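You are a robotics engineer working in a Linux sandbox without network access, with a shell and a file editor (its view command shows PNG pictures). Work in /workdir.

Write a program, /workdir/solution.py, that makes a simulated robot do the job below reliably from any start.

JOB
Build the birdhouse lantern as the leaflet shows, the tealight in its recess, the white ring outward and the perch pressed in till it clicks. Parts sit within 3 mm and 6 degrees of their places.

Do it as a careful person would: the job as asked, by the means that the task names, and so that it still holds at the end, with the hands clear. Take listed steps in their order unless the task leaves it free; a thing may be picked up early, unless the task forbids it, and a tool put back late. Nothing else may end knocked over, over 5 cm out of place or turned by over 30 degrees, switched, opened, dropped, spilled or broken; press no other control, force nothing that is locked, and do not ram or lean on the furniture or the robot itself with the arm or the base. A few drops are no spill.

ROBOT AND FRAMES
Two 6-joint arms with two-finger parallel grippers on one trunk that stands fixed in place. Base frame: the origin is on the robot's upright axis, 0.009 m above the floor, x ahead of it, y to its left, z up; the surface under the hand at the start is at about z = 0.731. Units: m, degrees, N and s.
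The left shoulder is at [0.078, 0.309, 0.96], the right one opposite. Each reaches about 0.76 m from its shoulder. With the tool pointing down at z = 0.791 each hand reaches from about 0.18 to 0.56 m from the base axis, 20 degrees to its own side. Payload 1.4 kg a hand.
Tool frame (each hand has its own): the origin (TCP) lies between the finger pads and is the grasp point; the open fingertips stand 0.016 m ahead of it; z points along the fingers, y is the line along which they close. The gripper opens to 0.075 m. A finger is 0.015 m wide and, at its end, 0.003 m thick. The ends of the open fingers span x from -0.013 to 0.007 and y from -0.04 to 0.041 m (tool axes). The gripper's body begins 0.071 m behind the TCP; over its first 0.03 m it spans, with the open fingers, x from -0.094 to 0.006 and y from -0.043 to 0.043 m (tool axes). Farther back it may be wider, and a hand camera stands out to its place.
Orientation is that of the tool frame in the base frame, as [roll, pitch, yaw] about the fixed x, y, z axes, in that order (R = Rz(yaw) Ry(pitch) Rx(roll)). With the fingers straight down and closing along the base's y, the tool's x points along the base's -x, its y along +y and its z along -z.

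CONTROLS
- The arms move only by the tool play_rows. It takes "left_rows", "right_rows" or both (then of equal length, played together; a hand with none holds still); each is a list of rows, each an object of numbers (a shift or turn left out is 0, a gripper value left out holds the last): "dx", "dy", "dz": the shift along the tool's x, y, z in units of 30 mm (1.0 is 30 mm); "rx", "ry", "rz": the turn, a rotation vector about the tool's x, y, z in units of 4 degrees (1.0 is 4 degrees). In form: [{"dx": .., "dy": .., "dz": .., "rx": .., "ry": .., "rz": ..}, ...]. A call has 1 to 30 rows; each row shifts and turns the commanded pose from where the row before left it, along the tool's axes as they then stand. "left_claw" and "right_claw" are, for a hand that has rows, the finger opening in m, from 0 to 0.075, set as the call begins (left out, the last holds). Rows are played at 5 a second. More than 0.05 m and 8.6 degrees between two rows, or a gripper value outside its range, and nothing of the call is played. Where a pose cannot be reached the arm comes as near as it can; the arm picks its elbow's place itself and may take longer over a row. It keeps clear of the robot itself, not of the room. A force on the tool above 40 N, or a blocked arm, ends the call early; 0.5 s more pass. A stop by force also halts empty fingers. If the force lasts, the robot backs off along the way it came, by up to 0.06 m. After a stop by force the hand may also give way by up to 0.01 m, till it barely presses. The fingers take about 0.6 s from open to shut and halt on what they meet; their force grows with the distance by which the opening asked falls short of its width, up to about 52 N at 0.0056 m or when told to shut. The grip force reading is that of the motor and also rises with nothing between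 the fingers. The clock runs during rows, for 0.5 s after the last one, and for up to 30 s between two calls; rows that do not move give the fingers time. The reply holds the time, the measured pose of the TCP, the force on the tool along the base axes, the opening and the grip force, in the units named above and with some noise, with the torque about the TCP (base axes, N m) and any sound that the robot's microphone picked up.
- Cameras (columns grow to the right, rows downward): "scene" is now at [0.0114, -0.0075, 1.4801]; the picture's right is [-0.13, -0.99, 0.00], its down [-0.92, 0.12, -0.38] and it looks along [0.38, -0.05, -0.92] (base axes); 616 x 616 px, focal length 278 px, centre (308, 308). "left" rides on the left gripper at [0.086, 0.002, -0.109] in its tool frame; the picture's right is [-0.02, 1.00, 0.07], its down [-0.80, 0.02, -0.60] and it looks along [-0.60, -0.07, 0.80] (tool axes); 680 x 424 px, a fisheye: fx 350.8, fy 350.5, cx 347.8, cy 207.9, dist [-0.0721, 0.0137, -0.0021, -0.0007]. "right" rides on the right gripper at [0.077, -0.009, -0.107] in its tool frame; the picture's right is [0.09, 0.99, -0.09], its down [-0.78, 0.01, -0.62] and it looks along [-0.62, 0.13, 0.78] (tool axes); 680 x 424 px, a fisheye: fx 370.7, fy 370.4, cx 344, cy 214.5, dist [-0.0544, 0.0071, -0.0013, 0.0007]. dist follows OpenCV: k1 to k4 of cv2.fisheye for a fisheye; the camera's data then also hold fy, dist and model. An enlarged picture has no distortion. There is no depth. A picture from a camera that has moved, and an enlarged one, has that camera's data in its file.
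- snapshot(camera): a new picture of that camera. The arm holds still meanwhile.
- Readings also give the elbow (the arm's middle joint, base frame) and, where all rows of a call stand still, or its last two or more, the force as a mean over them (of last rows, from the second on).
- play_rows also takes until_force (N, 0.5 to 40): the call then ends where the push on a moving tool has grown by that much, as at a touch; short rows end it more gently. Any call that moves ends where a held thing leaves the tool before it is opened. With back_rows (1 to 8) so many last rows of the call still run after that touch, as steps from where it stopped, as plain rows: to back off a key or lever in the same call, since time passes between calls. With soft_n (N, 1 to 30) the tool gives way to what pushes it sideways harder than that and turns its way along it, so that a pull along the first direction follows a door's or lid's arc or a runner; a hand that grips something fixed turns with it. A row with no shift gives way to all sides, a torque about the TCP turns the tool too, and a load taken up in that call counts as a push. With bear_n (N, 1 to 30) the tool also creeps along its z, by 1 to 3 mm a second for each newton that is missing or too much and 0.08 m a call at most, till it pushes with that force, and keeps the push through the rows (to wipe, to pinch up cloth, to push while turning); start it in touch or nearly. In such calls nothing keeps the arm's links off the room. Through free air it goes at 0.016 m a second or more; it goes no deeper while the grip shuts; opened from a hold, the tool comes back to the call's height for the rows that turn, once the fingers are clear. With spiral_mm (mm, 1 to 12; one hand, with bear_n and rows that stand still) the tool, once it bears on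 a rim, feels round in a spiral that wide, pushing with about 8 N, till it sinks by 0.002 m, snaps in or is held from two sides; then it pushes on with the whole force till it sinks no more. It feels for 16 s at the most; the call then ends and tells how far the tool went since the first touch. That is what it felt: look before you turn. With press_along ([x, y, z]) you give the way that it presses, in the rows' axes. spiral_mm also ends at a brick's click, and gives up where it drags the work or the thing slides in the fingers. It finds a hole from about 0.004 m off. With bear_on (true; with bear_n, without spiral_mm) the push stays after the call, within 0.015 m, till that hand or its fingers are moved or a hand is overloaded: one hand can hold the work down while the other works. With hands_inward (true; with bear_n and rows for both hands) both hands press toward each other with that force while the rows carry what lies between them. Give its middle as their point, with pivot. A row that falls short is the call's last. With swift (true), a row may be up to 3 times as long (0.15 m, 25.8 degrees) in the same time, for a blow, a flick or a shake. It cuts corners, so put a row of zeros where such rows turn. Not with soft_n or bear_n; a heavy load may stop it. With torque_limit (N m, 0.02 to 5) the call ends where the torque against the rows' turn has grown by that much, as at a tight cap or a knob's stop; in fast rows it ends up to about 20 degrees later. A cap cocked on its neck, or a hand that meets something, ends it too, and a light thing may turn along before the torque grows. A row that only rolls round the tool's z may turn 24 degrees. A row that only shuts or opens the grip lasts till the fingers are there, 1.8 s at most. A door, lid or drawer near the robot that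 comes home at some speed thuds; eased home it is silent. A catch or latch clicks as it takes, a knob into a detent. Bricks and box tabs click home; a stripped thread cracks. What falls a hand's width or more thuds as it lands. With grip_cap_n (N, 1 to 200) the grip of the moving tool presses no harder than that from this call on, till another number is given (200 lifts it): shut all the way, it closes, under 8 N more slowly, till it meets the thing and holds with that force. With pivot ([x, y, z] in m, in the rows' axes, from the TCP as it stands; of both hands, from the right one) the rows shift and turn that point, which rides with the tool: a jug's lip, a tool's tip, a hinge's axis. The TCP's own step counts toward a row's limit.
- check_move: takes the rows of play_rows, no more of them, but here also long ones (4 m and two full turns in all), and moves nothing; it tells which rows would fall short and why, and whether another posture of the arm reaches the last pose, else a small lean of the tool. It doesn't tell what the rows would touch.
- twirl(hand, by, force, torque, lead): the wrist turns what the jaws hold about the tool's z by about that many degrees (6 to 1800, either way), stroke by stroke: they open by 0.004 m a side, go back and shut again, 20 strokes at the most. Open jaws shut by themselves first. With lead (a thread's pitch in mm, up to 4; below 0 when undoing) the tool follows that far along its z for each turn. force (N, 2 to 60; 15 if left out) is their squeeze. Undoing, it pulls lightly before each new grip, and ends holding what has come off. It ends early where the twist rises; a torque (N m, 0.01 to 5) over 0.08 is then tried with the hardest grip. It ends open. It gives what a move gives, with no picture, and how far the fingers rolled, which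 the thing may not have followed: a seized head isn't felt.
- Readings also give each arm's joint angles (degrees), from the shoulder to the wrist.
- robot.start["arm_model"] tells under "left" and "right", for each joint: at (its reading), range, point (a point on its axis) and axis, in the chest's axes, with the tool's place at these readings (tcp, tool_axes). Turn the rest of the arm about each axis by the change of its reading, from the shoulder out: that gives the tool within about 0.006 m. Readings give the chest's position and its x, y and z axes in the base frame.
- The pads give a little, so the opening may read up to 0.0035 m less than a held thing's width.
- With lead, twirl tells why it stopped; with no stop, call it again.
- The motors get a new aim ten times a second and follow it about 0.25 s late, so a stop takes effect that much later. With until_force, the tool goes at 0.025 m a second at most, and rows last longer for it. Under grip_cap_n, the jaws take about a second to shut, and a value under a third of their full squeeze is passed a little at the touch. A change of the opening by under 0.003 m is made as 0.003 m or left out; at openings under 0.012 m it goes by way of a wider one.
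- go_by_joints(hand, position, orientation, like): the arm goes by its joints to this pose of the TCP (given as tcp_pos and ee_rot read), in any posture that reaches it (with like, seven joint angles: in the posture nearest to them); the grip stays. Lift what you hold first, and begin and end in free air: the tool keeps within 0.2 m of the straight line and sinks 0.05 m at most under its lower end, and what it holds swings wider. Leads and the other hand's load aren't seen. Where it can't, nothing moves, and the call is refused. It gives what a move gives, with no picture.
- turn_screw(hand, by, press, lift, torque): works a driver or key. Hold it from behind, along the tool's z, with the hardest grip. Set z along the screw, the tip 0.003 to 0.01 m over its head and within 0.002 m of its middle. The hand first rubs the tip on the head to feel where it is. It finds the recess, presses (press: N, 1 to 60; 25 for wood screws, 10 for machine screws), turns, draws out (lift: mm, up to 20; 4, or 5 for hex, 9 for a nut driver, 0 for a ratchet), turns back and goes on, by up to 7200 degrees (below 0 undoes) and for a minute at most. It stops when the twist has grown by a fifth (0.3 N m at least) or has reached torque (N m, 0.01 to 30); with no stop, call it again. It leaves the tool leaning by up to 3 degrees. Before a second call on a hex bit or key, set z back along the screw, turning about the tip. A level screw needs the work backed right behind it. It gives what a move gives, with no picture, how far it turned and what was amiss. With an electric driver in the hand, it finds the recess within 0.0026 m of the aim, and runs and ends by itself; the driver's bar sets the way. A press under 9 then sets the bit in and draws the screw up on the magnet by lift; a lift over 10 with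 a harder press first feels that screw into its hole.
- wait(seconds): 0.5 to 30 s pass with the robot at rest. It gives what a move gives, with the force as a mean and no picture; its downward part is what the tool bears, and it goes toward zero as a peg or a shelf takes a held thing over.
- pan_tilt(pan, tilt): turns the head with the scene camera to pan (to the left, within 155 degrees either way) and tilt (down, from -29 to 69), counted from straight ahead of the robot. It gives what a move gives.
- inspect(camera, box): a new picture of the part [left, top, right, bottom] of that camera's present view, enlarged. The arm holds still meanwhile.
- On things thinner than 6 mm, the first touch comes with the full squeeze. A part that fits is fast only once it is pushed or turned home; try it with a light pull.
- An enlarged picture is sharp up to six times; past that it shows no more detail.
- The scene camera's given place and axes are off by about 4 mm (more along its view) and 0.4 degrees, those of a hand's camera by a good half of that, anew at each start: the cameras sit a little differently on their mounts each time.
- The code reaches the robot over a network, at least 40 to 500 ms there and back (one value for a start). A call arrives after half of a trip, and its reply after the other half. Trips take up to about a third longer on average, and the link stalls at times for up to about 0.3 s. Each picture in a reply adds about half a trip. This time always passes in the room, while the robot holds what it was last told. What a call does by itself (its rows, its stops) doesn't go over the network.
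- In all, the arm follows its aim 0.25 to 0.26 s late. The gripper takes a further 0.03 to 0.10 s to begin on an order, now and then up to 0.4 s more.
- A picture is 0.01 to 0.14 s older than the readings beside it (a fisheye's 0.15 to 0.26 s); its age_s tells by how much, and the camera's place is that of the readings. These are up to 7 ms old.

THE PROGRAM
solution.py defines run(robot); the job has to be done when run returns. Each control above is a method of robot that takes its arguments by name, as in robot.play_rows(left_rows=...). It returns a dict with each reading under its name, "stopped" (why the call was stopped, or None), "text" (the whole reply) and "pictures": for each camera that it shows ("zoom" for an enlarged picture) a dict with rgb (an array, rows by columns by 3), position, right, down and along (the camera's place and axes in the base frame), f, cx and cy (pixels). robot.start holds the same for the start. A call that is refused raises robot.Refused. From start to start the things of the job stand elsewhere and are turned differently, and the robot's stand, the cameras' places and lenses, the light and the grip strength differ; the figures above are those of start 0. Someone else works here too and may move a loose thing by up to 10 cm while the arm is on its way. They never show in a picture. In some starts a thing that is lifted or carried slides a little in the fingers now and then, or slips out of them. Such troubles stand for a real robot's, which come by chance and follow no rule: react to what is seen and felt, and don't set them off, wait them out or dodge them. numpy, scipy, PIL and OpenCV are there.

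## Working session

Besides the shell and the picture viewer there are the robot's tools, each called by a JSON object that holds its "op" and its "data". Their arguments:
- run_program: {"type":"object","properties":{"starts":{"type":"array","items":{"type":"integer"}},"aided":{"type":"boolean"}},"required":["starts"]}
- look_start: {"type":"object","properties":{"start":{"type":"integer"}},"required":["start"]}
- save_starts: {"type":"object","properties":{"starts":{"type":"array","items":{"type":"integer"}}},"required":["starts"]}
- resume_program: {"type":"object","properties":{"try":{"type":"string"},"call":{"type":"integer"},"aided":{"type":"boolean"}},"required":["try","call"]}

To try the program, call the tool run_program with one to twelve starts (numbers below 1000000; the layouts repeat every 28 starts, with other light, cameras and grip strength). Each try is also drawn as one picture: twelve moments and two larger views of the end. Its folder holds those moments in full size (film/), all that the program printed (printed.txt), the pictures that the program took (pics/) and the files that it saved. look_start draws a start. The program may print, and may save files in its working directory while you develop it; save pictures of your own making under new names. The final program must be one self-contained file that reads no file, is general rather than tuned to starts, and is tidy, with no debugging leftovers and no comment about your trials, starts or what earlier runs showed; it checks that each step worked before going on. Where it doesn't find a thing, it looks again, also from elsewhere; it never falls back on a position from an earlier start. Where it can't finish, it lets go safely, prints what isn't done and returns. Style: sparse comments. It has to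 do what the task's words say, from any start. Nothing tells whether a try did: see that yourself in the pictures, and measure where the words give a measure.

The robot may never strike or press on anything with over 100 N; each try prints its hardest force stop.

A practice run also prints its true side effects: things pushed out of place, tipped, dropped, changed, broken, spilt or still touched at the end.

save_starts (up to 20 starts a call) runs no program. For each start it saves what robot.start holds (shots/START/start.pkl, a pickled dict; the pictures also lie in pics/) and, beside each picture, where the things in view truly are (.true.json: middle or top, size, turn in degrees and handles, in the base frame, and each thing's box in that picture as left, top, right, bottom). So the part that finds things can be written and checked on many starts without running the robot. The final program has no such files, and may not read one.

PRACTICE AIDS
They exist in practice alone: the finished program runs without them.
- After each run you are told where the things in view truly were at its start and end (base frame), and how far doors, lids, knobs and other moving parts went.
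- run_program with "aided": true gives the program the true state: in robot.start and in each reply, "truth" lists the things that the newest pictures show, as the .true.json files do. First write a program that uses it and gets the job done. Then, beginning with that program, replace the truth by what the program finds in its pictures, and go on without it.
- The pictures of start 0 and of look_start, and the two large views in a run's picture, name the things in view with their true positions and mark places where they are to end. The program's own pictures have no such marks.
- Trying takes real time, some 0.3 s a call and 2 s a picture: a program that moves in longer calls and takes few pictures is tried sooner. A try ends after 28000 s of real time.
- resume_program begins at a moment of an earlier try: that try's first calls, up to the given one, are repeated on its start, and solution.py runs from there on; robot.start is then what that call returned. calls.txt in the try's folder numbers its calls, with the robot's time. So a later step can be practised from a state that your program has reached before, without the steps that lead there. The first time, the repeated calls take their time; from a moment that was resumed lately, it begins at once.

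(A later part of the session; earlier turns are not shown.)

```bash
cd /workdir && cat src/d_fit.py src/e_robot.py
```

```text
# ---------------------------------------------------------------- fitting shapes to pictures

# hue, its range (degrees), and the least and most saturation
COLOURS = {"red": (0, 16, 0.52, 1), "yellow": (45, 14, 0.62, 1), "green": (103, 25, 0.4, 1), "teal": (166, 24, 0.35, 1),
           "blue": (218, 18, 0.38, 1), "brown": (20, 13, 0.3, 0.62), "white": (0, 180, 0, 0.42)}


def paint_map(rgb, colour):
    hue, reach, pale, full = COLOURS[colour]
    h, s, v = np.moveaxis(cv2.cvtColor(rgb.astype(np.float32) / 255, cv2.COLOR_RGB2HSV), -1, 0)
    if colour == "white":
        return np.clip((full - s) / 0.35, 0, 1) * np.clip((v - 0.35) / 0.55, 0, 1)
    light = 0.78 if colour == "brown" else 1
    misses = [(abs(wrap(h - hue, 360)) - reach) / 10, (pale - s) / 0.12, (s - full) / 0.12, (0.15 - v) / 0.1, (v - light) / 0.2]
    return np.clip(1 - np.max(misses, 0), 0, 1)


def sample(image, uv):
    flat = uv.reshape(len(uv), -1, 2).astype(np.float32)
    values = cv2.remap(image, flat, None, cv2.INTER_LINEAR, borderMode=cv2.BORDER_REPLICATE)
    return values.reshape(uv.shape[:-1] + image.shape[2:])


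class Track:
    """The edges of one part that one picture should show."""

    def __init__(self, view, part, blockers=(), most=None):
        self.view, self.part = view, part
        edges = part.shape.edges
        sight = unit(part.local(view.origin) - edges[:, 0])
        along, a, b = np.einsum("ni,nki->kn", sight, unit(edges[:, 1:]))
        sharp = (edges[:, 2] * edges[:, 3]).sum(1) < 0.8
        k = np.flatnonzero(np.where(sharp, np.maximum(a, b) > 0.05, a * b < 0) & (abs(along) < 0.98))
        k = k[view.sees(part.place(edges[k, 0]), 2)]
        if most and len(k):
            run = np.cumsum(norm(edges[k, 1]))
            k = k[np.unique(np.searchsorted(run, np.arange(most) * 0.618 % 1 * run[-1]))]
        for other in blockers:
            k = k[~other.hides(part.place(edges[k, 0]), view.origin)]
        self.edges, self.outline, self.colours = edges[k], (a * b < 0)[k], part.shape.colours[k]
        self.density = view.density(part.middle)
        self.support, self.extent = 0.0, (2 * norm(edges[k, 1]) * np.sqrt(1 - along[k] ** 2)).sum()

    def image_edges(self):
        """Pixels of the edge pieces, their half lengths, and normals that point off the part."""
        middle, half, a, b = self.edges.transpose(1, 0, 2)
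        uv, end, outside = self.view.project(self.part.place([middle, middle + half, middle + 1e-4 * (a + b)]))
        normal = unit(end - uv)[:, ::-1] * (1, -1)
        return uv, end - uv, normal * np.where((normal * (outside - uv)).sum(1) < 0, -1, 1)[:, None]

    def search(self, spread):
        """Looks across each edge piece for changes of colour, about spread (m) to either side."""
        self.spread = max(spread * self.density, 0.8)
        self.uv, half, self.normal = self.image_edges()
        step = max(0.5, self.spread / 6)
        count = int(3 * self.spread / step) + 4
        steps = np.arange(-count, count + 1) * step
        probes = (self.uv[:, None, None] + steps[:, None, None] * self.normal[:, None, None]
                  + np.linspace(-0.7, 0.7, 5)[:, None] * half[:, None, None])
        profile = sample(self.view.colours, probes).mean(2)
        slope = norm(profile[:, 2:] - profile[:, :-2])
        before, here, after = slope[:, :-2], slope[:, 1:-1], slope[:, 2:]
        peak = (here >= before) & (here > after)
        self.offsets = steps[2:-2] + step / 2 * (after - before) / np.maximum(2 * here - before - after, 1e-6) * peak
        self.strength = peak * here ** 2 / (here ** 2 + 2.5 ** 2) * np.sqrt(np.minimum(here, 30) / 30)
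        self.length = np.minimum(norm(half) / self.density / 0.0025, 1)

    def misses(self):
        """How far each piece is from its likeliest edge, and the weight of that."""
        moved = self.view.project(self.part.place(self.edges[:, 0])) - self.uv
        misses = self.offsets - (moved * self.normal).sum(1)[:, None]
        odds = self.strength * np.exp(-0.5 * (misses / self.spread) ** 2)
        self.hits = np.minimum(odds.max(1) / 0.3, 1)
        self.support = np.average(self.hits, weights=self.length)
        share = odds.max(1) / (odds.sum(1) + 0.08)
        weights = share * self.length / (self.spread ** 2 + (4e-4 * self.density) ** 2)
        return misses[np.arange(len(misses)), odds.argmax(1)], weights

    def flow(self, body):
        """How the pieces move in the picture for a step of the body."""
        sign = (body in self.part.chain) - (body in self.view.chain)
        if not sign:
            return np.zeros((len(self.edges), 2, 6))
        points = self.part.place(self.edges[:, 0])
        moved = self.view.project(points + 1e-5 * np.eye(3)[:, None]) - self.view.project(points)
        pull = sign * moved.transpose(1, 2, 0) / 1e-5
        return np.concatenate([pull, np.cross((points - body.origin)[:, None], pull)], -1)

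    def rates(self, body):
        return np.einsum("ni,nij->nj", self.normal, self.flow(body))

    def paint(self):
        """The share of the outline that has the part's own colour just inside it."""
        uv, _, normal = self.image_edges()
        inside = uv - normal * max(1.5, 0.0012 * self.density)
        shares = [np.maximum(paint_map(sample(self.view.rgb, inside[None, k]), colour)[0], 0.6 * (colour == "white"))
                  for colour in COLOURS if (k := self.outline & (self.colours == colour)).any()]
        return np.concatenate(shares).mean() if shares else 1.0


def fit(tracks, doubts, spreads, homes=None):
    """Moves the bodies in doubts till the tracks lie on their pictures' edges; gives their new covariance.

    A key of doubts is a body, or a tuple of bodies that share a covariance. homes holds the seats that the doubts
    are centred on, where these aren't the present ones.
    """
    bodies = [body for key in doubts for body in (key if isinstance(key, tuple) else [key])]
    homes = [Body((homes or {}).get(b, b.seat), b.parent) for b in bodies]
    H = prior = np.linalg.inv(block_diag(*doubts.values()))
    tracks = [t for t in tracks if len(t.edges)]
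    for spread in spreads if tracks else ():
        for track in tracks:
            track.search(spread / 1000)
        J = np.vstack([np.hstack([t.rates(b) for b in bodies]) for t in tracks])
        for _ in range(4):
            miss, weights = np.hstack([t.misses() for t in tracks])
            away = gap(np.array([home.T for home in homes]), np.array([b.T for b in bodies])).ravel()
            H = prior + J.T @ (J * weights[:, None])
            for body, step in zip(bodies, np.linalg.solve(H, J.T @ (weights * miss) - prior @ away).reshape(-1, 6)):
                body.put(nudged(body.T, step))
    return np.linalg.inv(H)


def harmonics(double):
    return np.stack([double.real, double.imag, (double ** 2).real, (double ** 2).imag])


class Chart:
    """A picture's edge directions and paints, prepared for sliding outlines over them."""

    def __init__(self, view):
        self.view = view
        gx, gy = (cv2.Sobel(view.colours, cv2.CV_32F, *d, scale=1 / 8) for d in ((1, 0), (0, 1)))
        double = ((gx + 1j * gy) ** 2).sum(-1)
        power = abs(double)
        weight = power / (power + 3.0 ** 2) * (np.minimum(power, 400) / 400) ** 0.15
        layers = [*(harmonics(double / (power + 1e-6)) * weight), *(paint_map(view.rgb, c) for c in COLOURS)]
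        self.layers = np.array([cv2.GaussianBlur(layer, (0, 0), 1.2) for layer in layers], np.float32)
        self.padded, self.border, self.spots = self.layers, 0, {}

    def slide(self, tracks, reach):
        """How well the tracks agree with the picture at each shift of up to reach pixels."""
        if self.border < 2 * reach:
            self.border = 2 * reach + 8
            self.padded = np.pad(self.layers, ((0, 0), (self.border,) * 2, (self.border,) * 2))
        windows = sliding_window_view(self.padded, (2 * reach + 1,) * 2, (1, 2))
        terms = []
        for track in tracks:
            uv, _, normal = track.image_edges()
            for layer, weights in enumerate(harmonics((normal @ (1, 1j)) ** 2)):
                terms.append(np.c_[np.full(len(uv), layer), uv, weights / 2])
            for layer, colour in enumerate(COLOURS, 4):
                k = track.outline & (track.colours == colour)
                for side, weight in ((-1.5, 0.6), (2.5, -0.3)) if k.any() else ():
                    terms.append(np.c_[np.full(k.sum(), layer), uv[k] + side * normal[k], np.full(k.sum(), weight)])
        terms = np.concatenate(terms)
        terms = terms[np.all((terms[:, 1:3] > -reach) & (terms[:, 1:3] < self.view.size - 1 + reach), 1)]
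        layer, u, v = np.round(terms[:, :3] + np.array([0, 1, 1]) * (self.border - reach)).astype(int).T
        total = np.tensordot(terms[:, 3].astype(np.float32), windows[layer, v, u], 1)
        return total / max(sum(len(t.edges) for t in tracks), 30)

    def patches(self, colour, width, count=400):
        """The pixels where the clearest patches of that colour and about that width are."""
        if (colour, width) not in self.spots:
            paint = self.layers[4 + list(COLOURS).index(colour)]
            scores = cv2.GaussianBlur(paint, (0, 0), 0.3 * width) - 0.9 * cv2.GaussianBlur(paint, (0, 0), 0.7 * width)
            v, u = np.nonzero((scores >= cv2.dilate(scores, np.ones((7, 7), np.uint8))) & (scores > 0.03))
            self.spots[colour, width] = np.c_[u, v][np.argsort(-scores[v, u])[:count]]
        return self.spots[colour, width]


@functools.lru_cache(5)
def chart_of(view, factor):
    return Chart(view.shrunk(factor))


def search(view, parts, body, doubt, blockers=(), span=100):
    """Tries the poses of body that its doubt allows, with the parts about span pixels wide; gives the best score."""
    corners = np.concatenate([p.corners for p in parts])
    width = norm(np.ptp(corners, axis=0)) * 0.75 * view.density(corners.mean(0))
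    factor = min(2 ** (round(2 * np.log2(span / width)) / 2), 1)
    chart, home = chart_of(view, factor), body.T
    tracks = [t for p in parts if len((t := Track(chart.view, p, blockers, 30 + 60 // len(parts))).edges)]
    if sum(len(t.edges) for t in tracks) < 6:
        return 0.0
    root = np.linalg.cholesky(doubt)
    flow = np.concatenate([t.flow(body) for t in tracks]) @ root
    shift = flow.mean(0)
    gain = shift.T @ np.linalg.inv(shift @ shift.T + 0.3 * np.eye(2))
    _, sizes, modes = np.linalg.svd((flow @ (np.eye(6) - gain @ shift)).reshape(-1, 6), full_matrices=False)
    counts = np.round(1.25 * sizes / np.sqrt(len(flow))).astype(int)
    trials = grid(*(np.arange(-n, n + 1) * 2.5 / (n + 0.5) for n in counts))
    reach = int(3 * np.linalg.norm(shift, 2)) + 2
    offsets = grid(*[np.arange(-reach, reach + 1)] * 2)[:, ::-1] @ gain.T
    results = []
    for trial in trials[norm(trials) < 2.6] @ modes @ (np.eye(6) - gain @ shift):
        body.put(nudged(home, root @ trial))
        scores = chart.slide(tracks, reach).ravel() - 0.003 * (norm(offsets) ** 2 + trial @ trial)
        results.append((scores.max(), trial + offsets[scores.argmax()]))
    score, step = max(results, key=lambda result: result[0])
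    body.put(nudged(home, root @ step))
    return score


# ---------------------------------------------------------------- the robot

WIDE_OPEN, FINGERTIP = 0.075, 0.016
HAND_MASS_AT = np.array([-0.03, 0, -0.11])
# sections through a finger: z, how far it reaches along x, its thickness, and a margin (mm)
FINGER_RIBS = [(16, -5, 3, 0.5), (8, -14, 4, 0.5), (0, -22, 6, 1), (-10, -33, 8, 2), (-20, -44, 13, 2.5), (-30, -57, 18, 3),
               (-42, -86, 24, 3), (-58, -92, 26, 3)]
FINGER_BALLS = [(x, side * y, z, margin) for z, end, back, margin in FINGER_RIBS
                for x in np.linspace(end, 6, 2 + (6 - end) // 24) for side in (1, -1) for y in (0.5, back)]
FINGER_BALLS += [(x, side * y, z, margin) for a, b in zip(FINGER_RIBS, FINGER_RIBS[1:])
                 for z, end, back, margin in np.linspace(a, b, 2 + int(norm(np.subtract(a, b)[:2]) / (4 + 2 * a[3])))[1:-1]
                 for x, y in ((end, 0.5), (6, back)) for side in (1, -1)]
HAND_BALLS = np.array(FINGER_BALLS + [(x, y, -73, 15) for x in (-82, -56, -32, -6) for y in (-32, 0, 32)]
                      + [(-44, 0, z, 31) for z in (-100, -125, -150, -170)] + [(-78, 0, -96, 21), (90, -3, -120, 27)]
                      + [(x, 0, -120, 9) for x in (-5, 12, 29, 46, 63)]) / 1000
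FINGERTIPS = HAND_BALLS[:8, :3]


def hand_balls(opening):
    """Middles and radii of balls that cover a hand, in its tool frame."""
    sides = np.sign(HAND_BALLS[:, 1]) * (np.arange(len(HAND_BALLS)) < len(FINGER_BALLS))
    return HAND_BALLS[:, :3] + np.multiply.outer(opening, np.outer(sides, Y / 2)), HAND_BALLS[:, 3]


def hand_parts(opening, tool=None):
    return [Part(kind, pose(Y * side * opening / 2), 1.0, tool) for kind, side in (("finger", 1), ("thumb", -1), ("palm", 0))]


def limb_balls(hand, T):
    """Middles and radii of balls that cover an arm from its shoulder to its wrist."""
    q = joints_of(hand, T)[0]
    shoulder, elbow, wrist, knuckle = np.moveaxis(arm_points(hand, q), -2, 0)
    across = np.stack([-np.sin(q[..., 0]), np.cos(q[..., 0]), 0 * q[..., 0]], -1)
    motor = np.cross(across, unit(wrist - knuckle))
    crook = elbow + 0.06 * np.cross(unit(wrist - elbow), across)
    middles = [a + (b - a) * t for a, b in ((shoulder, elbow), (crook, wrist)) for t in np.linspace(0, 1, 7)]
    middles += [knuckle + 0.06 * motor, (wrist + knuckle) / 2 + 0.05 * motor]
    return np.stack(middles, -2), np.array([0.048] * 9 + [0.04] * 5 + [0.04, 0.034])


class Errors:
    """A running estimate of how far the tools truly are from their readings.

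    Shared by the arms: shift, yaw and scale of the scene camera's world. For each arm: joint offsets, play and
    sag under gravity, and a remainder that holds only near the posture of the last look.
    """

    SHARED = [0.007, 0.007, 0.006, 0.5 * DEG, 0.011]
    OWN = np.r_[np.array([0.5, 0.5, 0.5, 1.3, 1.3, 1.3, 0.35, 0.35, 0.35, 1, 1, 3, 3]) * DEG, np.ones(9)]

    def __init__(self, eye):
        self.eye, self.anchors = eye, {hand: np.zeros(6) for hand in HANDS}
        self.covariance = np.diag(np.r_[self.SHARED, self.OWN, self.OWN] ** 2)
        self.state = np.zeros(len(self.covariance))
        self.columns = dict(zip(HANDS, np.split(np.arange(5, len(self.state)), 2)))
        for columns in self.columns.values():
            self.state[columns[6:9]] = 0.9 * DEG

    def kinship(self, hand, read):
        return np.exp(-(norm(joints_of(hand, read)[0] - self.anchors[hand]) / 0.7) ** 2)

    def rates(self, hand, read):
        points, axes = joint_axes(hand, read)
        out = read[:3, 3] - self.eye
        joints = joint_moves(hand, read).T
        levers = (np.cross(apply(read, HAND_MASS_AT) - points, -Z) * axes).sum(1)
        loaded = np.tanh(levers[3:] / (0.02, 0.02, 0.008))
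        remainder = np.c_[joints * np.r_[0.15, 0.1, 0.1, 0.8 - 0.6 * loaded ** 2] * DEG, np.eye(6, 3) * 5e-4]
        J = np.zeros((6, len(self.state)))
        J[:3, :3], J[:, 3], J[:3, 4] = np.eye(3), np.r_[np.cross(Z, out), Z], out
        J[:, self.columns[hand]] = np.c_[joints, joints[:, 3:] * loaded, (joints * levers)[:, 1:5],
                                         remainder * self.kinship(hand, read)]
        return J

    def offset(self, hand, read):
        return self.rates(hand, read) @ self.state

    def expect(self, arms):
        """Moves on to a look from the arms' present postures and gives the joint doubt of their poses."""
        for arm in arms:
            kin, local = self.kinship(arm.hand, arm.read), self.columns[arm.hand][13:]
            self.state[local] *= kin
            self.covariance[local] *= kin
            self.covariance[:, local] *= kin
            self.covariance[local, local] += 1 - 0.7 * kin ** 2
            self.anchors[arm.hand] = joints_of(arm.hand, arm.read)[0]
        J = np.vstack([self.rates(arm.hand, arm.read) for arm in arms])
        return J @ self.covariance @ J.T

    def learn(self, arms, before, after):
        """Takes in the poses that a look gave the arms, and how it narrowed their doubt."""
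        J = np.vstack([self.rates(arm.hand, arm.read) for arm in arms])
        gain = self.covariance @ J.T @ np.linalg.inv(before)
        self.state += gain @ (np.concatenate([gap(arm.read, arm.T) for arm in arms]) - J @ self.state)
        narrowed = self.covariance - gain @ (before - after) @ gain.T
        self.covariance = (narrowed + narrowed.T) / 2

    def take_scale(self):
        """The factor by which the scene camera's world has to grow; it then counts as done."""
        factor, self.state[4] = 1 / (1 + self.state[4]), 0
        return factor


class Arm(Body):
    """One arm. Its pose is the true one of its tool, as far as that is known."""

    def __init__(self, hand, robot, errors):
        super().__init__(np.eye(4))
        self.hand, self.robot, self.errors = hand, robot, errors
        self.load, self.other, self.squeezing = None, None, False
        self.note(robot.start)
        self.aim, self.mount = self.read, Body(np.eye(4), self)
        self.lens = self.mounted(robot.start["pictures"][hand])

    def note(self, reply):
        angles = reply[self.hand + "_ee_rot"]
        self.read = pose(reply[self.hand + "_tcp_pos"], Rotation.from_euler("xyz", angles, degrees=True).as_matrix())
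        self.opening, self.force = reply[self.hand + "_grip_width"], np.array(reply[self.hand + "_wrist_force"])
        self.reckon()

    def reckon(self):
        self.seat = nudged(self.read, self.errors.offset(self.hand, self.read))

    def at(self, T):
        double = copy.copy(self)
        double.seat = T
        return double

    def setting(self, T):
        """The reading at which the tool truly is at T."""
        read = T
        for _ in range(3):
            read = nudged(T, -self.errors.offset(self.hand, read))
        return read

    def mounted(self, picture):
        view = View.of(picture)
        view.seat, view.parent = inverse(self.read) @ view.seat, self.mount
        return view

    def backlash(self):
        """How far a touch may move the tool within the play of its wrist, as a covariance."""
        moves = joint_moves(self.hand, self.read)[3:] * DEG
        return moves.T @ moves

    def hides(self, points, eye):
        middles, radii = limb_balls(self.hand, self.T)
        rays = unit(points - eye)
        along = np.clip(rays @ (middles - eye).T, 0.03, norm(points - eye)[:, None])
        hidden = (norm(eye + along[..., None] * rays[:, None] - middles) < radii).any(1)
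        for part in hand_parts(self.opening, self):
            hidden[~hidden] = part.hides(points[~hidden], eye + 0.02 * rays[~hidden])
        return hidden

    def distance(self, points):
        middles, radii = limb_balls(self.hand, self.T)
        limbs = (norm(points[..., None, :] - middles) - radii).min(-1)
        return np.min([limbs] + [part.distance(points) for part in hand_parts(self.opening, self)], 0)

    def rows(self, aims):
        poses = np.array([self.aim, *aims])
        steps = inverse(poses[:-1]) @ poses[1:]
        return [dict(zip(("dx", "dy", "dz", "rx", "ry", "rz"), map(float, row)))
                for row in np.c_[steps[:, :3, 3] / 0.03, turn_vector(steps[:, :3, :3]) / (4 * DEG)]]

    def play(self, *paths, **options):
        """Sends the commanded pose along a path, and that of the other arm along a second. Gives the last reply."""
        arms = (self, self.other)
        for first in range(0, len(paths[0]), 30):
            legs = {arm: path[first:first + 30] for arm, path in zip(arms, paths)}
            reply = self.robot.play_rows(**{arm.hand + "_rows": arm.rows(leg) for arm, leg in legs.items()}, **options)
            cut = reply["stopped"] or "out of reach" in reply["text"]
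            for arm in arms:
                arm.note(reply)
                if arm in legs:
                    arm.aim = arm.read if cut else legs[arm][-1]
            for arm in arms:
                if arm.load and (arm.opening < 0.001 or arm is self and "left the tool" in str(reply["stopped"])):
                    kind = arm.load.kind
                    arm.load.lose(fall=1.0)
                    raise Trouble(f"the {kind} slipped out of the fingers")
            if cut:
                break
        return reply

    def move(self, T, stride=0.02, **options):
        """Takes the tool straight to T."""
        step = gap(self.read, self.setting(T))
        count = int(max(norm(step[:3]) / stride, norm(step[3:]) / (5 * DEG))) + 1
        return self.play(nudged(self.aim, np.r_[1:count + 1, count][:, None] / count * step), **options)

    def steer(self, T, points=((0, 0, 0),), within=0.0008, tries=3):
        """Moves to T and works against the joints' friction till these points of the tool are in place."""
        for _ in range(tries):
            if self.move(T)["stopped"]:
                raise Trouble(f"the {self.hand} hand met something")
            if norm((apply(self.T, points) - apply(T, points)) * (1, 1, 0.5)).max() < within:
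                break

    def ease(self, *ways):
        """Rocks the tool a little along each of these directions."""
        self.play([shifted(self.aim, way * reach) for way in ways for reach in (0.002, -0.002, 0.0012, -0.0006, 0)])

    def grip(self, opening, force=200):
        self.squeezing = opening == 0
        return self.play([self.aim] * 2, **{self.hand + "_claw": float(np.clip(opening, 0, WIDE_OPEN))}, grip_cap_n=force)
```

```bash
cd /workdir && cat src/f_find.py src/g_site.py
```

```text
# ---------------------------------------------------------------- finding things on the bench

# the colour by which a thing is spotted, and the width of that patch (m)
PATCHES = {"floor": ("brown", 0.12), "roof": ("red", 0.12), "bird": ("blue", 0.022), "perch": ("red", 0.015),
           "tealight": ("white", 0.034), "gable wall": ("green", 0.06), "entrance wall": ("yellow", 0.06),
           "low wall": ("teal", 0.06)}
FLAT = [(90, 0, 0), (-90, 0, 0)]
RESTS = (dict.fromkeys(("tealight", "perch"), [(0, 0, 0)]) | dict.fromkeys(WALLS, FLAT[:1])
         | dict.fromkeys(("post", "roof", "bird"), [(0, 0, 0), *FLAT]))
HALF_TURN = np.diag([-1.0, -1, 1, 1])
FINE = (2, 1.2, 0.7, 0.4)
FOUND, SURE = 0.48, 0.7


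def overhead(views, f=700):
    """Joins pictures of the scene camera into one that looks straight down."""
    right = unit(views[0].T[:3, 0] * (1, 1, 0))
    R, size = np.column_stack([right, np.cross(-Z, right), -Z]), (int(1.8 * f), int(1.25 * f))
    centre, rgb = (size[0] / 2, size[1] + 0.12 * f), np.zeros((*size[::-1], 3), np.uint8)

    def lens(focal, middle):
        return np.array([[focal, 0, middle[0]], [0, focal, middle[1]], [0, 0, 1]])

    for view in views:
        H = lens(f, centre) @ R.T @ view.T[:3, :3] @ np.linalg.inv(lens(view.f[0], view.centre))
        cv2.warpPerspective(view.rgb, H, size, rgb, borderMode=cv2.BORDER_TRANSPARENT)
    return View(rgb, pose(views[0].origin, R), f, centre)


def likeness(tracks):
    """How well fitted tracks agree with their pictures in edges and in colour, from 0 to 1."""
    tracks = [t for t in tracks if len(t.edges)]
    total = sum(t.extent for t in tracks)
    return sum(t.support * (0.4 + 0.6 * t.paint()) * t.extent for t in tracks) / (total + 0.005)


def spread_of(part, sigmas):
    """A doubt along the part's own axes if it has a seat, and along those of the bench if it lies free."""
    return part.doubt(sigmas, None if part.parent else pose(part.middle))


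def best_first(scored):
    return sorted(scored, key=lambda entry: -entry[0])


def surest(scored, name):
    if not scored or best_first(scored)[0][0] < FOUND:
        raise Trouble(f"the {name} is not in sight")
    return best_first(scored)[0][1:]


def on_face(leaflet, across=range(-200, 201, 20), up=range(20, 301, 20)):
    return leaflet.place(grid(across, up, [0]) @ LEAFLET_FACE / 1000)


def colours_at(view, points):
    return sample(view.rgb, view.project(points)[None])[0]


def print_marks(view, leaflet):
    """How much a leaflet's face looks like paper with a bold title, from 0 to 1."""
    paper = np.median(colours_at(view, on_face(leaflet)), 0) + 1
    rim = np.mean(norm(colours_at(view, on_face(leaflet, up=(14, 150, 286))) / paper - 1) < 0.25)
    title = colours_at(view, on_face(leaflet, range(-200, 0, 2), (298, 303, 308))).reshape(5, -1, 3)
    ink = np.median((title.max(-1) < 0.72 * paper.max()).mean(1))
    return min(ink / 0.25, (1 - ink) / 0.2, 1) * min(rim / 0.7, 1) * (paper.min() > 0.68 * paper.max())


def find_leaflets(view, level, shown):
    """The leaflets, which stand side by side. They hide neither each other nor the things that are shown."""
    found, leaflets = [], []
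    for u, v, swing in grid(np.linspace(0.06, 0.94, 9), np.linspace(0.3, 0.55, 4), (-45, -15, 15, 45)):
        foot = view.on_level(view.size * (u, v), level)
        part = Part("leaflet", upright(foot, np.arctan2(foot[1], foot[0]) + (swing - 90) * DEG))
        found.append((search(view, [part], part, part.doubt([40, 40, 20, 0, 0, 7]), (), 60), part))
    found = [(search(view, [p], p, p.doubt([12, 12, 20, 0, 0, 3]), (), 130) * print_marks(view, p), p)
             for _, p in best_first(found)[:60]]
    for score, part in best_first(found):
        part.rescale((view.origin[2] - level) / (view.origin[2] - part.origin[2]), view.origin)
        apart = all(abs(p.local(part.origin)[0]) > 0.44 for p in leaflets) and norm(part.origin[:2]) > 0.5
        marks = np.concatenate([(p.middle + 4 * p.corners) / 5 for p in shown] + [on_face(p) for p in leaflets])
        plain = view.sees(part.middle) and not part.hides(marks, view.origin).any()
        if score > 0.26 and apart and plain:
            leaflets.append(part)
    return leaflets


def resting(kind, scale):
    """The poses in which a part can lie on the bench, the usual one first."""
    R = turn(np.array(RESTS[kind]) * DEG)
    ends = SHAPES[kind].edges[:, 0] + np.array([1, -1])[:, None, None] * SHAPES[kind].edges[:, 1]
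    return pose(-(ends.reshape(-1, 3) @ R[:, 2].T).min(0)[:, None] * Z * scale, R)


def in_sight(view, points, blockers):
    hidden = np.any([blocker.hides(points.reshape(-1, 3), view.origin) for blocker in blockers], 0)
    return view.sees(points) & ~hidden.reshape(points.shape[:-1])


def face_ring(wall, views, blockers):
    """Turns the entrance wall round if the pictures show its white ring on the other face. Tells whether it did."""
    votes = 0.0
    for view in views:
        facing = -unit(wall.local(view.origin) - Z * 0.072)[1]
        band, paint = (wall.place(np.c_[ring(size, (0, 72)), np.full(24, 2.6 * np.sign(facing))] @ SIDEWAYS / 1000)
                       for size in (35, 52))
        shown = in_sight(view, band, blockers) & view.sees(paint)
        band, paint = (sample(view.rgb, view.project(points)[None]) for points in (band, paint))
        shown &= paint_map(paint, "yellow")[0] > 0.5
        pale = band[0].min(1) / (band[0].max(1) + 1.0) - paint[0].min(1) / (paint[0].max(1) + 1.0)
        votes += (np.where(pale > 0.2, 1, -1) * shown).sum() * facing * (abs(facing) * view.density(wall.middle) > 300)
    if votes < -0.5:
        wall.seat = wall.seat @ HALF_TURN
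    return votes < -0.5


def face_grooves(post, views, blockers):
    """Turns a post by quarters till its grooves are where the pictures so far show them. Tells whether it did."""
    across = np.array([-6.2, 6.2, -1.6, -0.8, 0, 0.8, 1.6])[:, None]
    for view, face in itertools.product(views, (X, Y, -X, -Y)):
        stripe = np.linspace(6 * Z, 74 * Z, 12) + 10.3 * face
        notch = np.linspace(7 * face, 8.6 * face, 3) + 80.3 * Z
        for line, normal in ((stripe, face), (notch, Z)):
            facing = unit(post.local(view.origin) - line[1] / 1000) @ normal
            if facing > max(0.25, 500 / view.density(post.middle)):
                points = post.place((line[:, None] + across * np.cross(Z, face)) / 1000)
                colours = sample(view.rgb, view.project(points))[in_sight(view, points, blockers).all(1)] + 8.0
                contrast = abs(np.log(colours[:, 2:, None] / colours[:, None, :2])).mean(-1).min(-1).max(-1)
                post.signs = post.signs + face * np.clip(contrast / 0.24 - 1, -1, 1).sum()
    turns = turn(np.arange(4)[:, None] * Z * np.pi / 2)
    k = (turns @ (X + Y) @ post.signs + (2, 0, 0, 0)).argmax()
    post.seat, post.signs = post.seat @ pose(R=turns[k]), post.signs @ turns[k]
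    return k > 0


FACINGS = {"post": face_grooves, "entrance wall": face_ring}


class Clutter:
    """The brightly painted pieces of other kits that a survey shows, taken as low lumps."""

    def __init__(self, survey):
        view, self.top = survey.map.shrunk(0.25), survey.level + 0.034
        painted = paint_map(view.rgb, "red") + paint_map(view.rgb, "teal") > 0.9
        points = view.on_level(np.argwhere(painted)[:, ::-1], survey.level + 0.015)
        for blocker, offset in itertools.product(survey.blockers, np.c_[ring(0.02, sides=5), np.full(5, -0.014)]):
            points = points[~blocker.hides(points + offset, view.origin) & (blocker.distance(points) > 0.015)]
        self.tree = KDTree(points[:, :2])

    def distance(self, points):
        found = points[..., 2] - self.top
        low = found < 0.03
        found[low] = np.maximum(found[low], self.tree.query(points[low, :2], distance_upper_bound=0.07)[0] - 0.004)
        return found


class Survey:
    """A map of the bench and sharper tiles of it, all seen from one point, in which things are found."""

    def __init__(self, whole, tiles, level, blockers, unchanged=None):
        self.map, self.tiles, self.level, self.blockers, self.unchanged = whole, tiles, level, list(blockers), unchanged

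    def same_as(self, other, part):
        """Whether the other survey shows the same as this one where the part would be."""
        points = 0.8 * part.place(part.shape.points) + 0.2 * part.middle
        now, then = (sample(survey.map.colours, survey.map.project(points)[None])[0] for survey in (self, other))
        return np.mean((norm(now - then) < 14) & in_sight(self.map, points, self.blockers)) > 0.7

    def refine(self, part, sigmas, others=(), riders=()):
        group = [part, *riders]
        tracks = [Track(tile, member, [*group, *others, *self.blockers]) for tile in self.tiles for member in group]
        fit(tracks, {part: spread_of(part, sigmas)}, FINE)
        return likeness(tracks)

    def match(self, part, sigmas, riders=()):
        """Fits a thing, with what rides on it, from within these spreads. Gives their likeness."""
        search(self.map, [part, *riders], part, spread_of(part, sigmas), [part, *riders, *self.blockers], 90)
        return self.refine(part, np.minimum(sigmas, 3), (), riders)

    def openness(self, part):
        """A factor that is below 1 for a match that would be mostly hidden."""
        shown = sum(Track(tile, part, [part, *self.blockers]).extent for tile in self.tiles)
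        return min(1.5 * shown / max(Track(self.map, part, [part]).extent, 2 * norm(part.shape.high - part.shape.low)), 1)

    def seeds(self, part):
        """Shifts that would put the part on each patch of its colour, and their spread (mm)."""
        if part.kind in PATCHES:
            (colour, width), chart = PATCHES[part.kind], chart_of(self.map, 0.5)
            uv = 2 * chart.patches(colour, width * chart.view.f[0] / (self.map.origin[2] - self.level))
            mark, spread = part.place(part.shape.edges[part.shape.colours == colour, 0].mean(0)), 6 + 150 * width
            count = 120 if colour == "white" else 14
        else:
            uv = grid(*(np.arange(60, n, 120) for n in self.map.size))
            mark, spread, count = part.middle, 25, len(uv)
        spots = self.map.on_level(uv, mark[2])
        near = np.min([norm((spots - arm_base(hand))[:, :2]) for hand in HANDS], 0) < 0.8
        return spots[near & in_sight(self.map, spots + Z * 0.02, self.blockers)][:count] - mark, spread

    def distinct(self, found, count=8):
        kept = []
        for _, part in best_first(found):
            if len(kept) < count and all(norm(part.corners - p.corners).max() > 0.006 for p in kept):
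                if not (self.unchanged and self.unchanged(part)):
                    kept.append(part)
        return kept

    def rate(self, part, sigmas):
        score = self.refine(part, sigmas)
        if part.kind in FACINGS and FACINGS[part.kind](part, self.tiles, [part, *self.blockers]):
            score = self.refine(part, sigmas)
        return score * self.openness(part), part

    def find(self, kind, scale, rests=(np.eye(4),), rise=0):
        """Matches for a thing of that kind in one of these resting poses, each with its likeness, the best first."""
        found = []
        for rest, yaw in [(T, yaw) for T in rests for yaw in range(0, 360 if lean_of(T) else SYMMETRY.get(kind, 360), 30)]:
            model = Part(kind, upright(Z * self.level, yaw * DEG) @ rest, scale)
            shifts, spread = self.seeds(model)
            for shift in shifts:
                part = model.at(shifted(model.T, shift))
                found.append((search(self.map, [part], part, spread_of(part, [spread, spread, rise, 0, 0, 7]), [part], 70), part))
        return best_first(self.rate(part, [3, 3, rise, 0, 0, 4]) for part in self.distinct(found))

    def settle(self, part):
        """Moves a match along the line of sight till it rests on the bench or on something there."""
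        shifts = np.arange(0.08, -0.25, -0.002)[:, None] * unit(part.middle - self.map.origin)
        points = part.place(part.shape.points) + shifts[:, None]
        gaps = np.min([points[..., 2] - self.level] + [b.distance(points) + 0.002 for b in self.blockers], (0, 2))
        part.put(shifted(part.T, shifts[(gaps > -0.001).argmax()]))

    def find_askew(self, near):
        """Matches that lie any way up, about where this one is."""
        found, centre, reach = [], near.shape.corners.mean(0) * near.scale, 130 * norm(near.shape.high - near.shape.low)
        for R in Rotation.random(400, 0).as_matrix():
            part = near.at(pose(near.middle - R @ centre, R))
            found.append((search(self.map, [part], part, spread_of(part, [reach, reach, 0, 9, 9, 9]), [part], 36), part))
        matches = self.distinct(found, 16)
        for part in matches:
            part.askew = True
            for sigmas in ([4, 4, 4, 5, 5, 5], [2, 2, 2, 2, 2, 2]):
                self.settle(part)
                self.match(part, sigmas)
            self.settle(part)
        return [self.rate(part, [1, 1, 1, 2, 2, 2]) for part in matches]

    def sightings(self, part):
        """Batches of matches for a lost part: in its rack or old place, resting on the bench, and lying anyhow."""
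        for haunt in part.haunts:
            match = Part(part.kind, haunt.seat, part.scale, haunt.parent)
            sigmas = [4, 0.3, 0, 4, 0, 0.5] if haunt.parent and part.kind in WALLS else [2, 2, 0, 0, 0, 4]
            if haunt.parent and haunt.chain[-1].kind == "floor":
                match, sigmas = part.at(haunt.T), [4, 4, 8, 4, 4, 4]
                match.askew = True
            self.match(match, sigmas)
            yield [self.rate(match, np.minimum(sigmas, 1))]
        level = self.find(part.kind, part.scale, resting(part.kind, part.scale))
        yield level
        for k, (_, match) in enumerate(level):
            if all(norm(match.middle - other.middle) > 0.05 for _, other in level[:k]):
                yield [(score - 0.06, askew) for score, askew in self.find_askew(match)]

    def follow(self, root, riders):
        """Whether a thing is seen where it was. A rack or the floor is followed up to a hand's length."""
        home, trials = root.seat, [(FOUND, root.seat)]
        for spread, swing, yaw in [(3, 2, 0)] + [(40, 10, yaw) for yaw in (0, 40, -40) if root.kind not in RESTS]:
            if best_first(trials)[0][0] < SURE:
                root.seat = home @ upright(0 * Z, yaw * DEG)
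                trials.append((self.match(root, [spread, spread, 0, 0, 0, swing], riders), root.seat))
        score, root.seat = best_first(trials)[0]
        return score > FOUND

    def post_rack(self, scale):
        """The rack and its posts, each turned as its grooves show."""
        found = []
        for (_, match), yaw in itertools.product(self.find("post rack", scale), (0, np.pi)):
            rack = match.at(match.T @ upright(0 * Z, yaw))
            posts = [Part("post", spot(x, y, 16, 0, scale), scale, rack) for x, y in RACK_SOCKETS]
            found.append((np.mean([self.refine(post, [1, 1, 0, 0, 0, 4], [rack, *posts]) for post in posts]), rack, posts))
        rack, posts = surest(found, "post rack")
        for post in posts:
            face_grooves(post, self.tiles, [rack, *posts, *self.blockers])
            self.refine(post, [0.5, 0.5, 0.5, 0, 0, 3], [rack, *posts])
        return [rack, *posts]

    def wall_rack(self, scale):
        """The rack and its walls, the entrance wall turned as its white ring shows."""
        found = []
        for (_, gable), (x, y) in itertools.product(self.find("gable wall", scale, [pose(Z * 0.005)])[:2], RACK_SLOTS):
            rack = Part("wall rack", gable.T @ inverse(spot(x, y, 5, 0, scale)), scale)
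            order = (("gable wall", x, y), ("entrance wall", -x, y), ("low wall", x, -y), ("low wall", -x, -y))
            parts = [rack] + [Part(kind, spot(a, b, 5, 0, scale), scale, rack) for kind, a, b in order]
            found.append((search(self.map, parts, rack, rack.doubt([8, 8, 0, 0, 0, 4], gable.T), parts, 130), parts))
        for _, parts in best_first(found)[:1]:
            self.refine(parts[0], [3, 3, 0, 0, 0, 2], parts)
            for wall in parts[1:]:
                search(self.map, [wall], wall, wall.doubt([4, 0.3, 0, 3, 0, 0.5]), parts)
            found = [(np.mean([self.refine(wall, [2, 0.4, 0, 2, 0, 0.7], parts) for wall in parts[1:]]), parts)]
        (parts,) = surest(found, "wall rack")
        face_ring(parts[2], self.tiles, parts)
        return parts

    def kit(self, wide):
        """All of the kit, the floor first, and the leaflets. A loose part that isn't found counts as lost."""
        eye, (floor,) = self.map.origin, surest(self.find("floor", 1.0, rise=35), "floor")
        floor.rescale((eye[2] - self.level) / (eye[2] - floor.origin[2]), eye)
        parts = [floor, *self.wall_rack(floor.scale)]
        leaflets = find_leaflets(wide, self.level, parts)
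        self.blockers += parts + leaflets
        parts += self.post_rack(floor.scale)
        self.blockers += parts[-5:]
        for kind in ("roof", "bird", "perch", "tealight"):
            matches = self.find(kind, floor.scale, resting(kind, floor.scale)[:1])
            score, part = matches[0] if matches else (0, Part(kind, np.eye(4), floor.scale))
            part.lost = score < FOUND
            parts.append(part)
            self.blockers.append(part)
        return parts, leaflets


# ---------------------------------------------------------------- keeping track of the bench

SEEN, GONE = 0.42, 0.3


def leeway(part, factor=1.0):
    """How far a part may have strayed since it was last seen, as a covariance."""
    if part.held:
        return part.doubt([3, 0.4, 3, 0.9, 3.6, 0.9] if factor > 1 else [0.05] * 6, part.parent.T)
    if part.parent is None:
        swing = 0.08 / norm(part.shape.high - part.shape.low)
        return spread_of(part, np.array([1.5, 1.5, 2, *[0.6 + swing] * 3] if part.askew else [1, 1, 0, 0, 0, swing]) * factor)
    sigmas = {"post": (0.3, 0.3, 0.05, 0.25, 0.25, 2), "tealight": (0.5, 0.5, 0.1, 0.1, 0.1, 0),
              "bird": (0.3, 0.3, 0.2, 1, 1, 2), "perch": (0.3, 0.2, 0.2, 2, 1, 1), "roof": (1, 1, 0.4, 0.3, 0.7, 0.7)}
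    return part.doubt(np.array(sigmas.get(part.kind, (0.8, 0.3, 0.1, 0.7, 0.1, 0.4))) * factor)


class Site:
    """The robot and what it knows of the bench."""

    def __init__(self, robot):
        self.robot, self.head = robot, View.of(robot.start["pictures"]["scene"])
        self.errors = Errors(self.head.origin)
        self.arms = tuple(Arm(hand, robot, self.errors) for hand in HANDS)
        self.arms[0].other, self.arms[1].other = self.arms[::-1]
        self.level, self.scale = 0.74, 1.0
        self.parts, self.plate, self.leaflets, self.clutter = [], Part("plate", np.eye(4)), [], []
        self.first_survey, self.first_places = None, {}

    @property
    def things(self):
        return [*self.parts, *self.leaflets, self.plate]

    @property
    def standing(self):
        return [thing for thing in self.things if not thing.held]

    def all_of(self, kind):
        return [part for part in self.parts if part.kind == kind]

    def riders(self, body):
        return [part for part in self.parts if body in part.chain]

    def on_bench(self, points):
        """Whether the points lie over the stretch of the bench that the kit was spread on."""
        corners = np.concatenate([part.corners for part in self.first_places.values()])
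        return Delaunay((corners[:, None, :2] + ring(0.03, sides=4)).reshape(-1, 2)).find_simplex(points[..., :2]) >= 0

    def rescale(self, factor):
        eye = self.head.origin
        for part in (*self.parts, *self.leaflets, *self.first_places.values()):
            if part.held:
                part.put(shifted(part.T, (part.origin - part.parent.lens.origin) * (factor - 1)))
                part.scale *= factor
            else:
                part.rescale(factor, eye)
        self.level, self.scale = eye[2] + (self.level - eye[2]) * factor, self.scale * factor

    def enlarge(self, arm, box):
        """An enlarged picture from the arm's camera, or with no arm from the scene camera."""
        picture = self.robot.inspect(camera=arm.hand if arm else "scene", box=[int(v) for v in box])["pictures"]["zoom"]
        return arm.mounted(picture) if arm else View.of(picture)

    def picture(self, arm, points, focus=()):
        """An enlarged picture of the points, as far as they are near those of the focus."""
        lens = arm.lens if arm else self.head
        uv = np.clip(lens.project(points), 0, lens.size)
        if len(focus):
            inner = lens.project(focus)
            uv = np.clip(uv, inner.min(0) - 90, inner.max(0) + 90)
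        half = np.clip(np.ptp(uv, axis=0).max() / 2 + (36 if arm else 7), lens.size[0] / 12, lens.size[1] / 2)
        middle = np.clip((uv.min(0) + uv.max(0)) / 2, half, lens.size - half)
        return self.enlarge(arm, np.r_[middle - half, middle + half])

    def calibrate(self, arm):
        """Finds how the hand's camera truly sits, from its view of the fingers."""
        tracks = []
        for opening in (0.02, WIDE_OPEN):
            arm.grip(opening)
            view = self.picture(arm, apply(arm.T, grid([0], (-0.05, 0.05), (-0.01, 0.02))))
            view = View(np.uint8(np.sqrt(view.rgb * 255.0)), view.seat, view.f, view.centre, None, view.parent)
            tracks += [Track(view, part, [part]) for part in hand_parts(arm.opening, arm)[:2]]
        fit(tracks, {arm.mount: arm.mount.doubt([2, 2, 3, 0.25, 0.25, 0.25], arm.lens.T)}, (2, 2, 1.5, 1, 0.6, 0.3, 0.2))

    def tracks(self, view, parts):
        blockers = [*self.things, *self.arms]
        return [t for part in parts if len((t := Track(view, part, blockers)).edges)]

    def look(self, parts, arms, scene=True, unsure=(), touching=False):
        """Fits the parts and the arms' poses to new pictures. Gives each part's likeness, if it is in sight.

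        The parts in unsure are searched for some millimetres around; the others show where the cameras are.
        The poses of arms that are touching something hold only till they are next reckoned.
        """
        views = []
        for arm in [None] * scene + list(arms):
            tracks = self.tracks(arm.lens if arm else self.head, parts)
            if sum(t.extent for t in tracks) > (0.02 if arm else 0.07):
                points = [t.part.place(t.edges[:, 0]) for t in tracks]
                focus = [p for t, own in zip(tracks, points) if t.part in unsure for p in own]
                views.append(self.picture(arm, np.concatenate(points), focus))
        return self.study(views, parts, unsure, touching)

    def reckon(self):
        for arm in self.arms:
            arm.reckon()

    def study(self, views, parts, unsure, touching=False):
        for part in parts:
            if part.home is not None:
                part.seat = nudged(part.home, gap(part.home, part.seat) / 2)
        before = self.errors.expect(self.arms)
        play = block_diag(*(arm.backlash() * (touching and arm.squeezing) for arm in self.arms))
        doubts = {self.arms: before + play} | {part: leeway(part, 3 if part in unsure else 1) for part in parts}
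        focus = pose(np.mean([part.middle for part in parts], 0))
        doubts |= {view: view.doubt([0.2, 0.2, 2, 0.3, 0.3, 0], focus) for view in views if not view.parent}
        homes = {body: body.seat for body in (*self.arms, *parts, *views)}
        views = [view for view in views if self.register(view, parts, unsure, doubts, homes)]
        for part in unsure:
            self.seek(part, views, doubts[part])
            homes[part] = part.seat
        tracks = [t for view in views for t in self.tracks(view, parts)]
        after = fit(tracks, doubts, (1.2, 0.7, 0.4, 0.3), homes)[:12, :12]
        likenesses = {part: max(likeness([t]) for t in own) for part in parts
                      if (own := [t for t in tracks if t.part is part and t.extent > 0.02])}
        if not touching:
            self.errors.learn(self.arms, before, after)
            self.rescale(self.errors.take_scale())
            self.reckon()
        for part in parts:
            if part.kind in FACINGS and part.home is None and FACINGS[part.kind](part, views, [*self.things, *self.arms]):
                raise Surprise(f"the {part.kind} faces another way")
        return likenesses

    def register(self, view, parts, unsure, doubts, homes):
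        """Lines a picture up with the parts that stand still in it. Tells whether it can be used."""
        arm = view.chain[-1] if view.parent else None
        outside = [p for p in parts if arm not in p.chain and (arm or not p.held)]
        anchors = [p for p in outside if p not in unsure] or [p for p in outside if not p.askew]
        if not anchors:
            return True
        body = arm or anchors[0].chain[-1]
        doubt = body.doubt([2, 2, 0, 0, 0, 1], pose(anchors[0].middle))
        if arm:
            k = 6 * self.arms.index(arm)
            doubt = doubt + doubts[self.arms][k:k + 6, k:k + 6]
        for factor in (1, 4):
            search(view, anchors, body, doubt * factor, [*self.things, *self.arms])
            tracks = self.tracks(view, anchors)
            fit(tracks, {body: doubt * factor}, (2, 1.2, 0.7), homes)
            if likeness(tracks) > SEEN:
                return True
            body.seat = homes[body]
        return False

    def seek(self, part, views, doubt):
        """Searches each picture for the part and keeps the pose that suits them all best."""
        starts, trials = [(1, 0, part.seat), (12, 0.1, part.seat)], []
        if part.held:
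            starts += [(12, 0.18, pose(Z * 0.008, turn(Y * swivel * DEG)) @ shifted(part.seat, -Z * 0.008))
                       for swivel in (40, -40, 80, -80)]
        for (factor, handicap, home), view in [(starts[0], None), *itertools.product(starts, views)]:
            if factor > 1 and best_first(trials)[0][0] > 0.66:
                break
            part.seat = home
            if view:
                search(view, [part], part, doubt * factor, [*self.things, *self.arms], 100 if factor == 1 else 70)
            tracks = [t for v in views for t in self.tracks(v, [part])]
            fit(tracks, {part: doubt * factor}, (1.5, 0.9, 0.5), {part: home})
            trials.append((likeness(tracks) - handicap, part.seat))
            if all(track.support > 0.87 for track in tracks):
                break
        part.seat = best_first(trials)[0][1]

    def survey(self):
        """New pictures of the whole bench."""
        wide = self.head = View.of(self.robot.snapshot(camera="scene")["pictures"]["scene"])
        corners = wide.centre + grid((-0.6, -0.21, 0.18), (-0.4, -0.01)) * wide.f
        tiles = [self.enlarge(None, np.r_[corner, corner + 0.42 * wide.f]) for corner in corners]
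        return Survey(overhead([wide, *tiles]), tiles, self.level, [*self.leaflets, self.plate, *self.arms])

    def find_kit(self):
        """Finds the parts, with the head turned to either side if need be."""
        pan, tilt = self.robot.start["head pan, tilt"]
        for aside in (14, -14, None):
            survey = self.first_survey = self.survey()
            try:
                self.parts, self.leaflets = survey.kit(self.head)
                break
            except Trouble:
                if aside is None:
                    raise
                self.robot.pan_tilt(pan=pan + aside, tilt=tilt)
        self.clutter, self.scale = [Clutter(survey)], self.parts[0].scale
        self.first_places = {part: part.at(part.T) for part in self.parts if not part.parent and not part.lost}

    def recheck(self):
        """Surveys the bench anew. What has gone from its place counts as lost."""
        survey, seated = self.survey(), []
        for root in [part for part in self.parts if not part.parent and not part.lost]:
            riders = [part for part in self.riders(root) if part is not root]
            if survey.follow(root, riders):
                seated += [part for part in riders if part.kind not in ("tealight", "perch")]
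            elif root.kind in RESTS and survey.openness(root) > 0.5:
                root.lose()
                continue
            survey.blockers += [root, *riders]
        for part in seated:
            probe = copy.copy(part)
            if survey.openness(probe) > 0.7 and survey.match(probe, [3, 1, 1, 3, 1, 3]) < GONE:
                survey.blockers.remove(part)
                part.lose()
        return survey

    def glance(self, arm):
        """Surveys of what the arm's camera sees to either side."""
        blockers, (width, height) = [*(thing for thing in self.things if not thing.lost), *self.arms], arm.lens.size
        views = [self.enlarge(arm, (left, 0, left + 0.9 * height, 0.9 * height)) for left in (0, width - 0.9 * height)]
        return [Survey(view, [view], self.level, blockers) for view in views]
```

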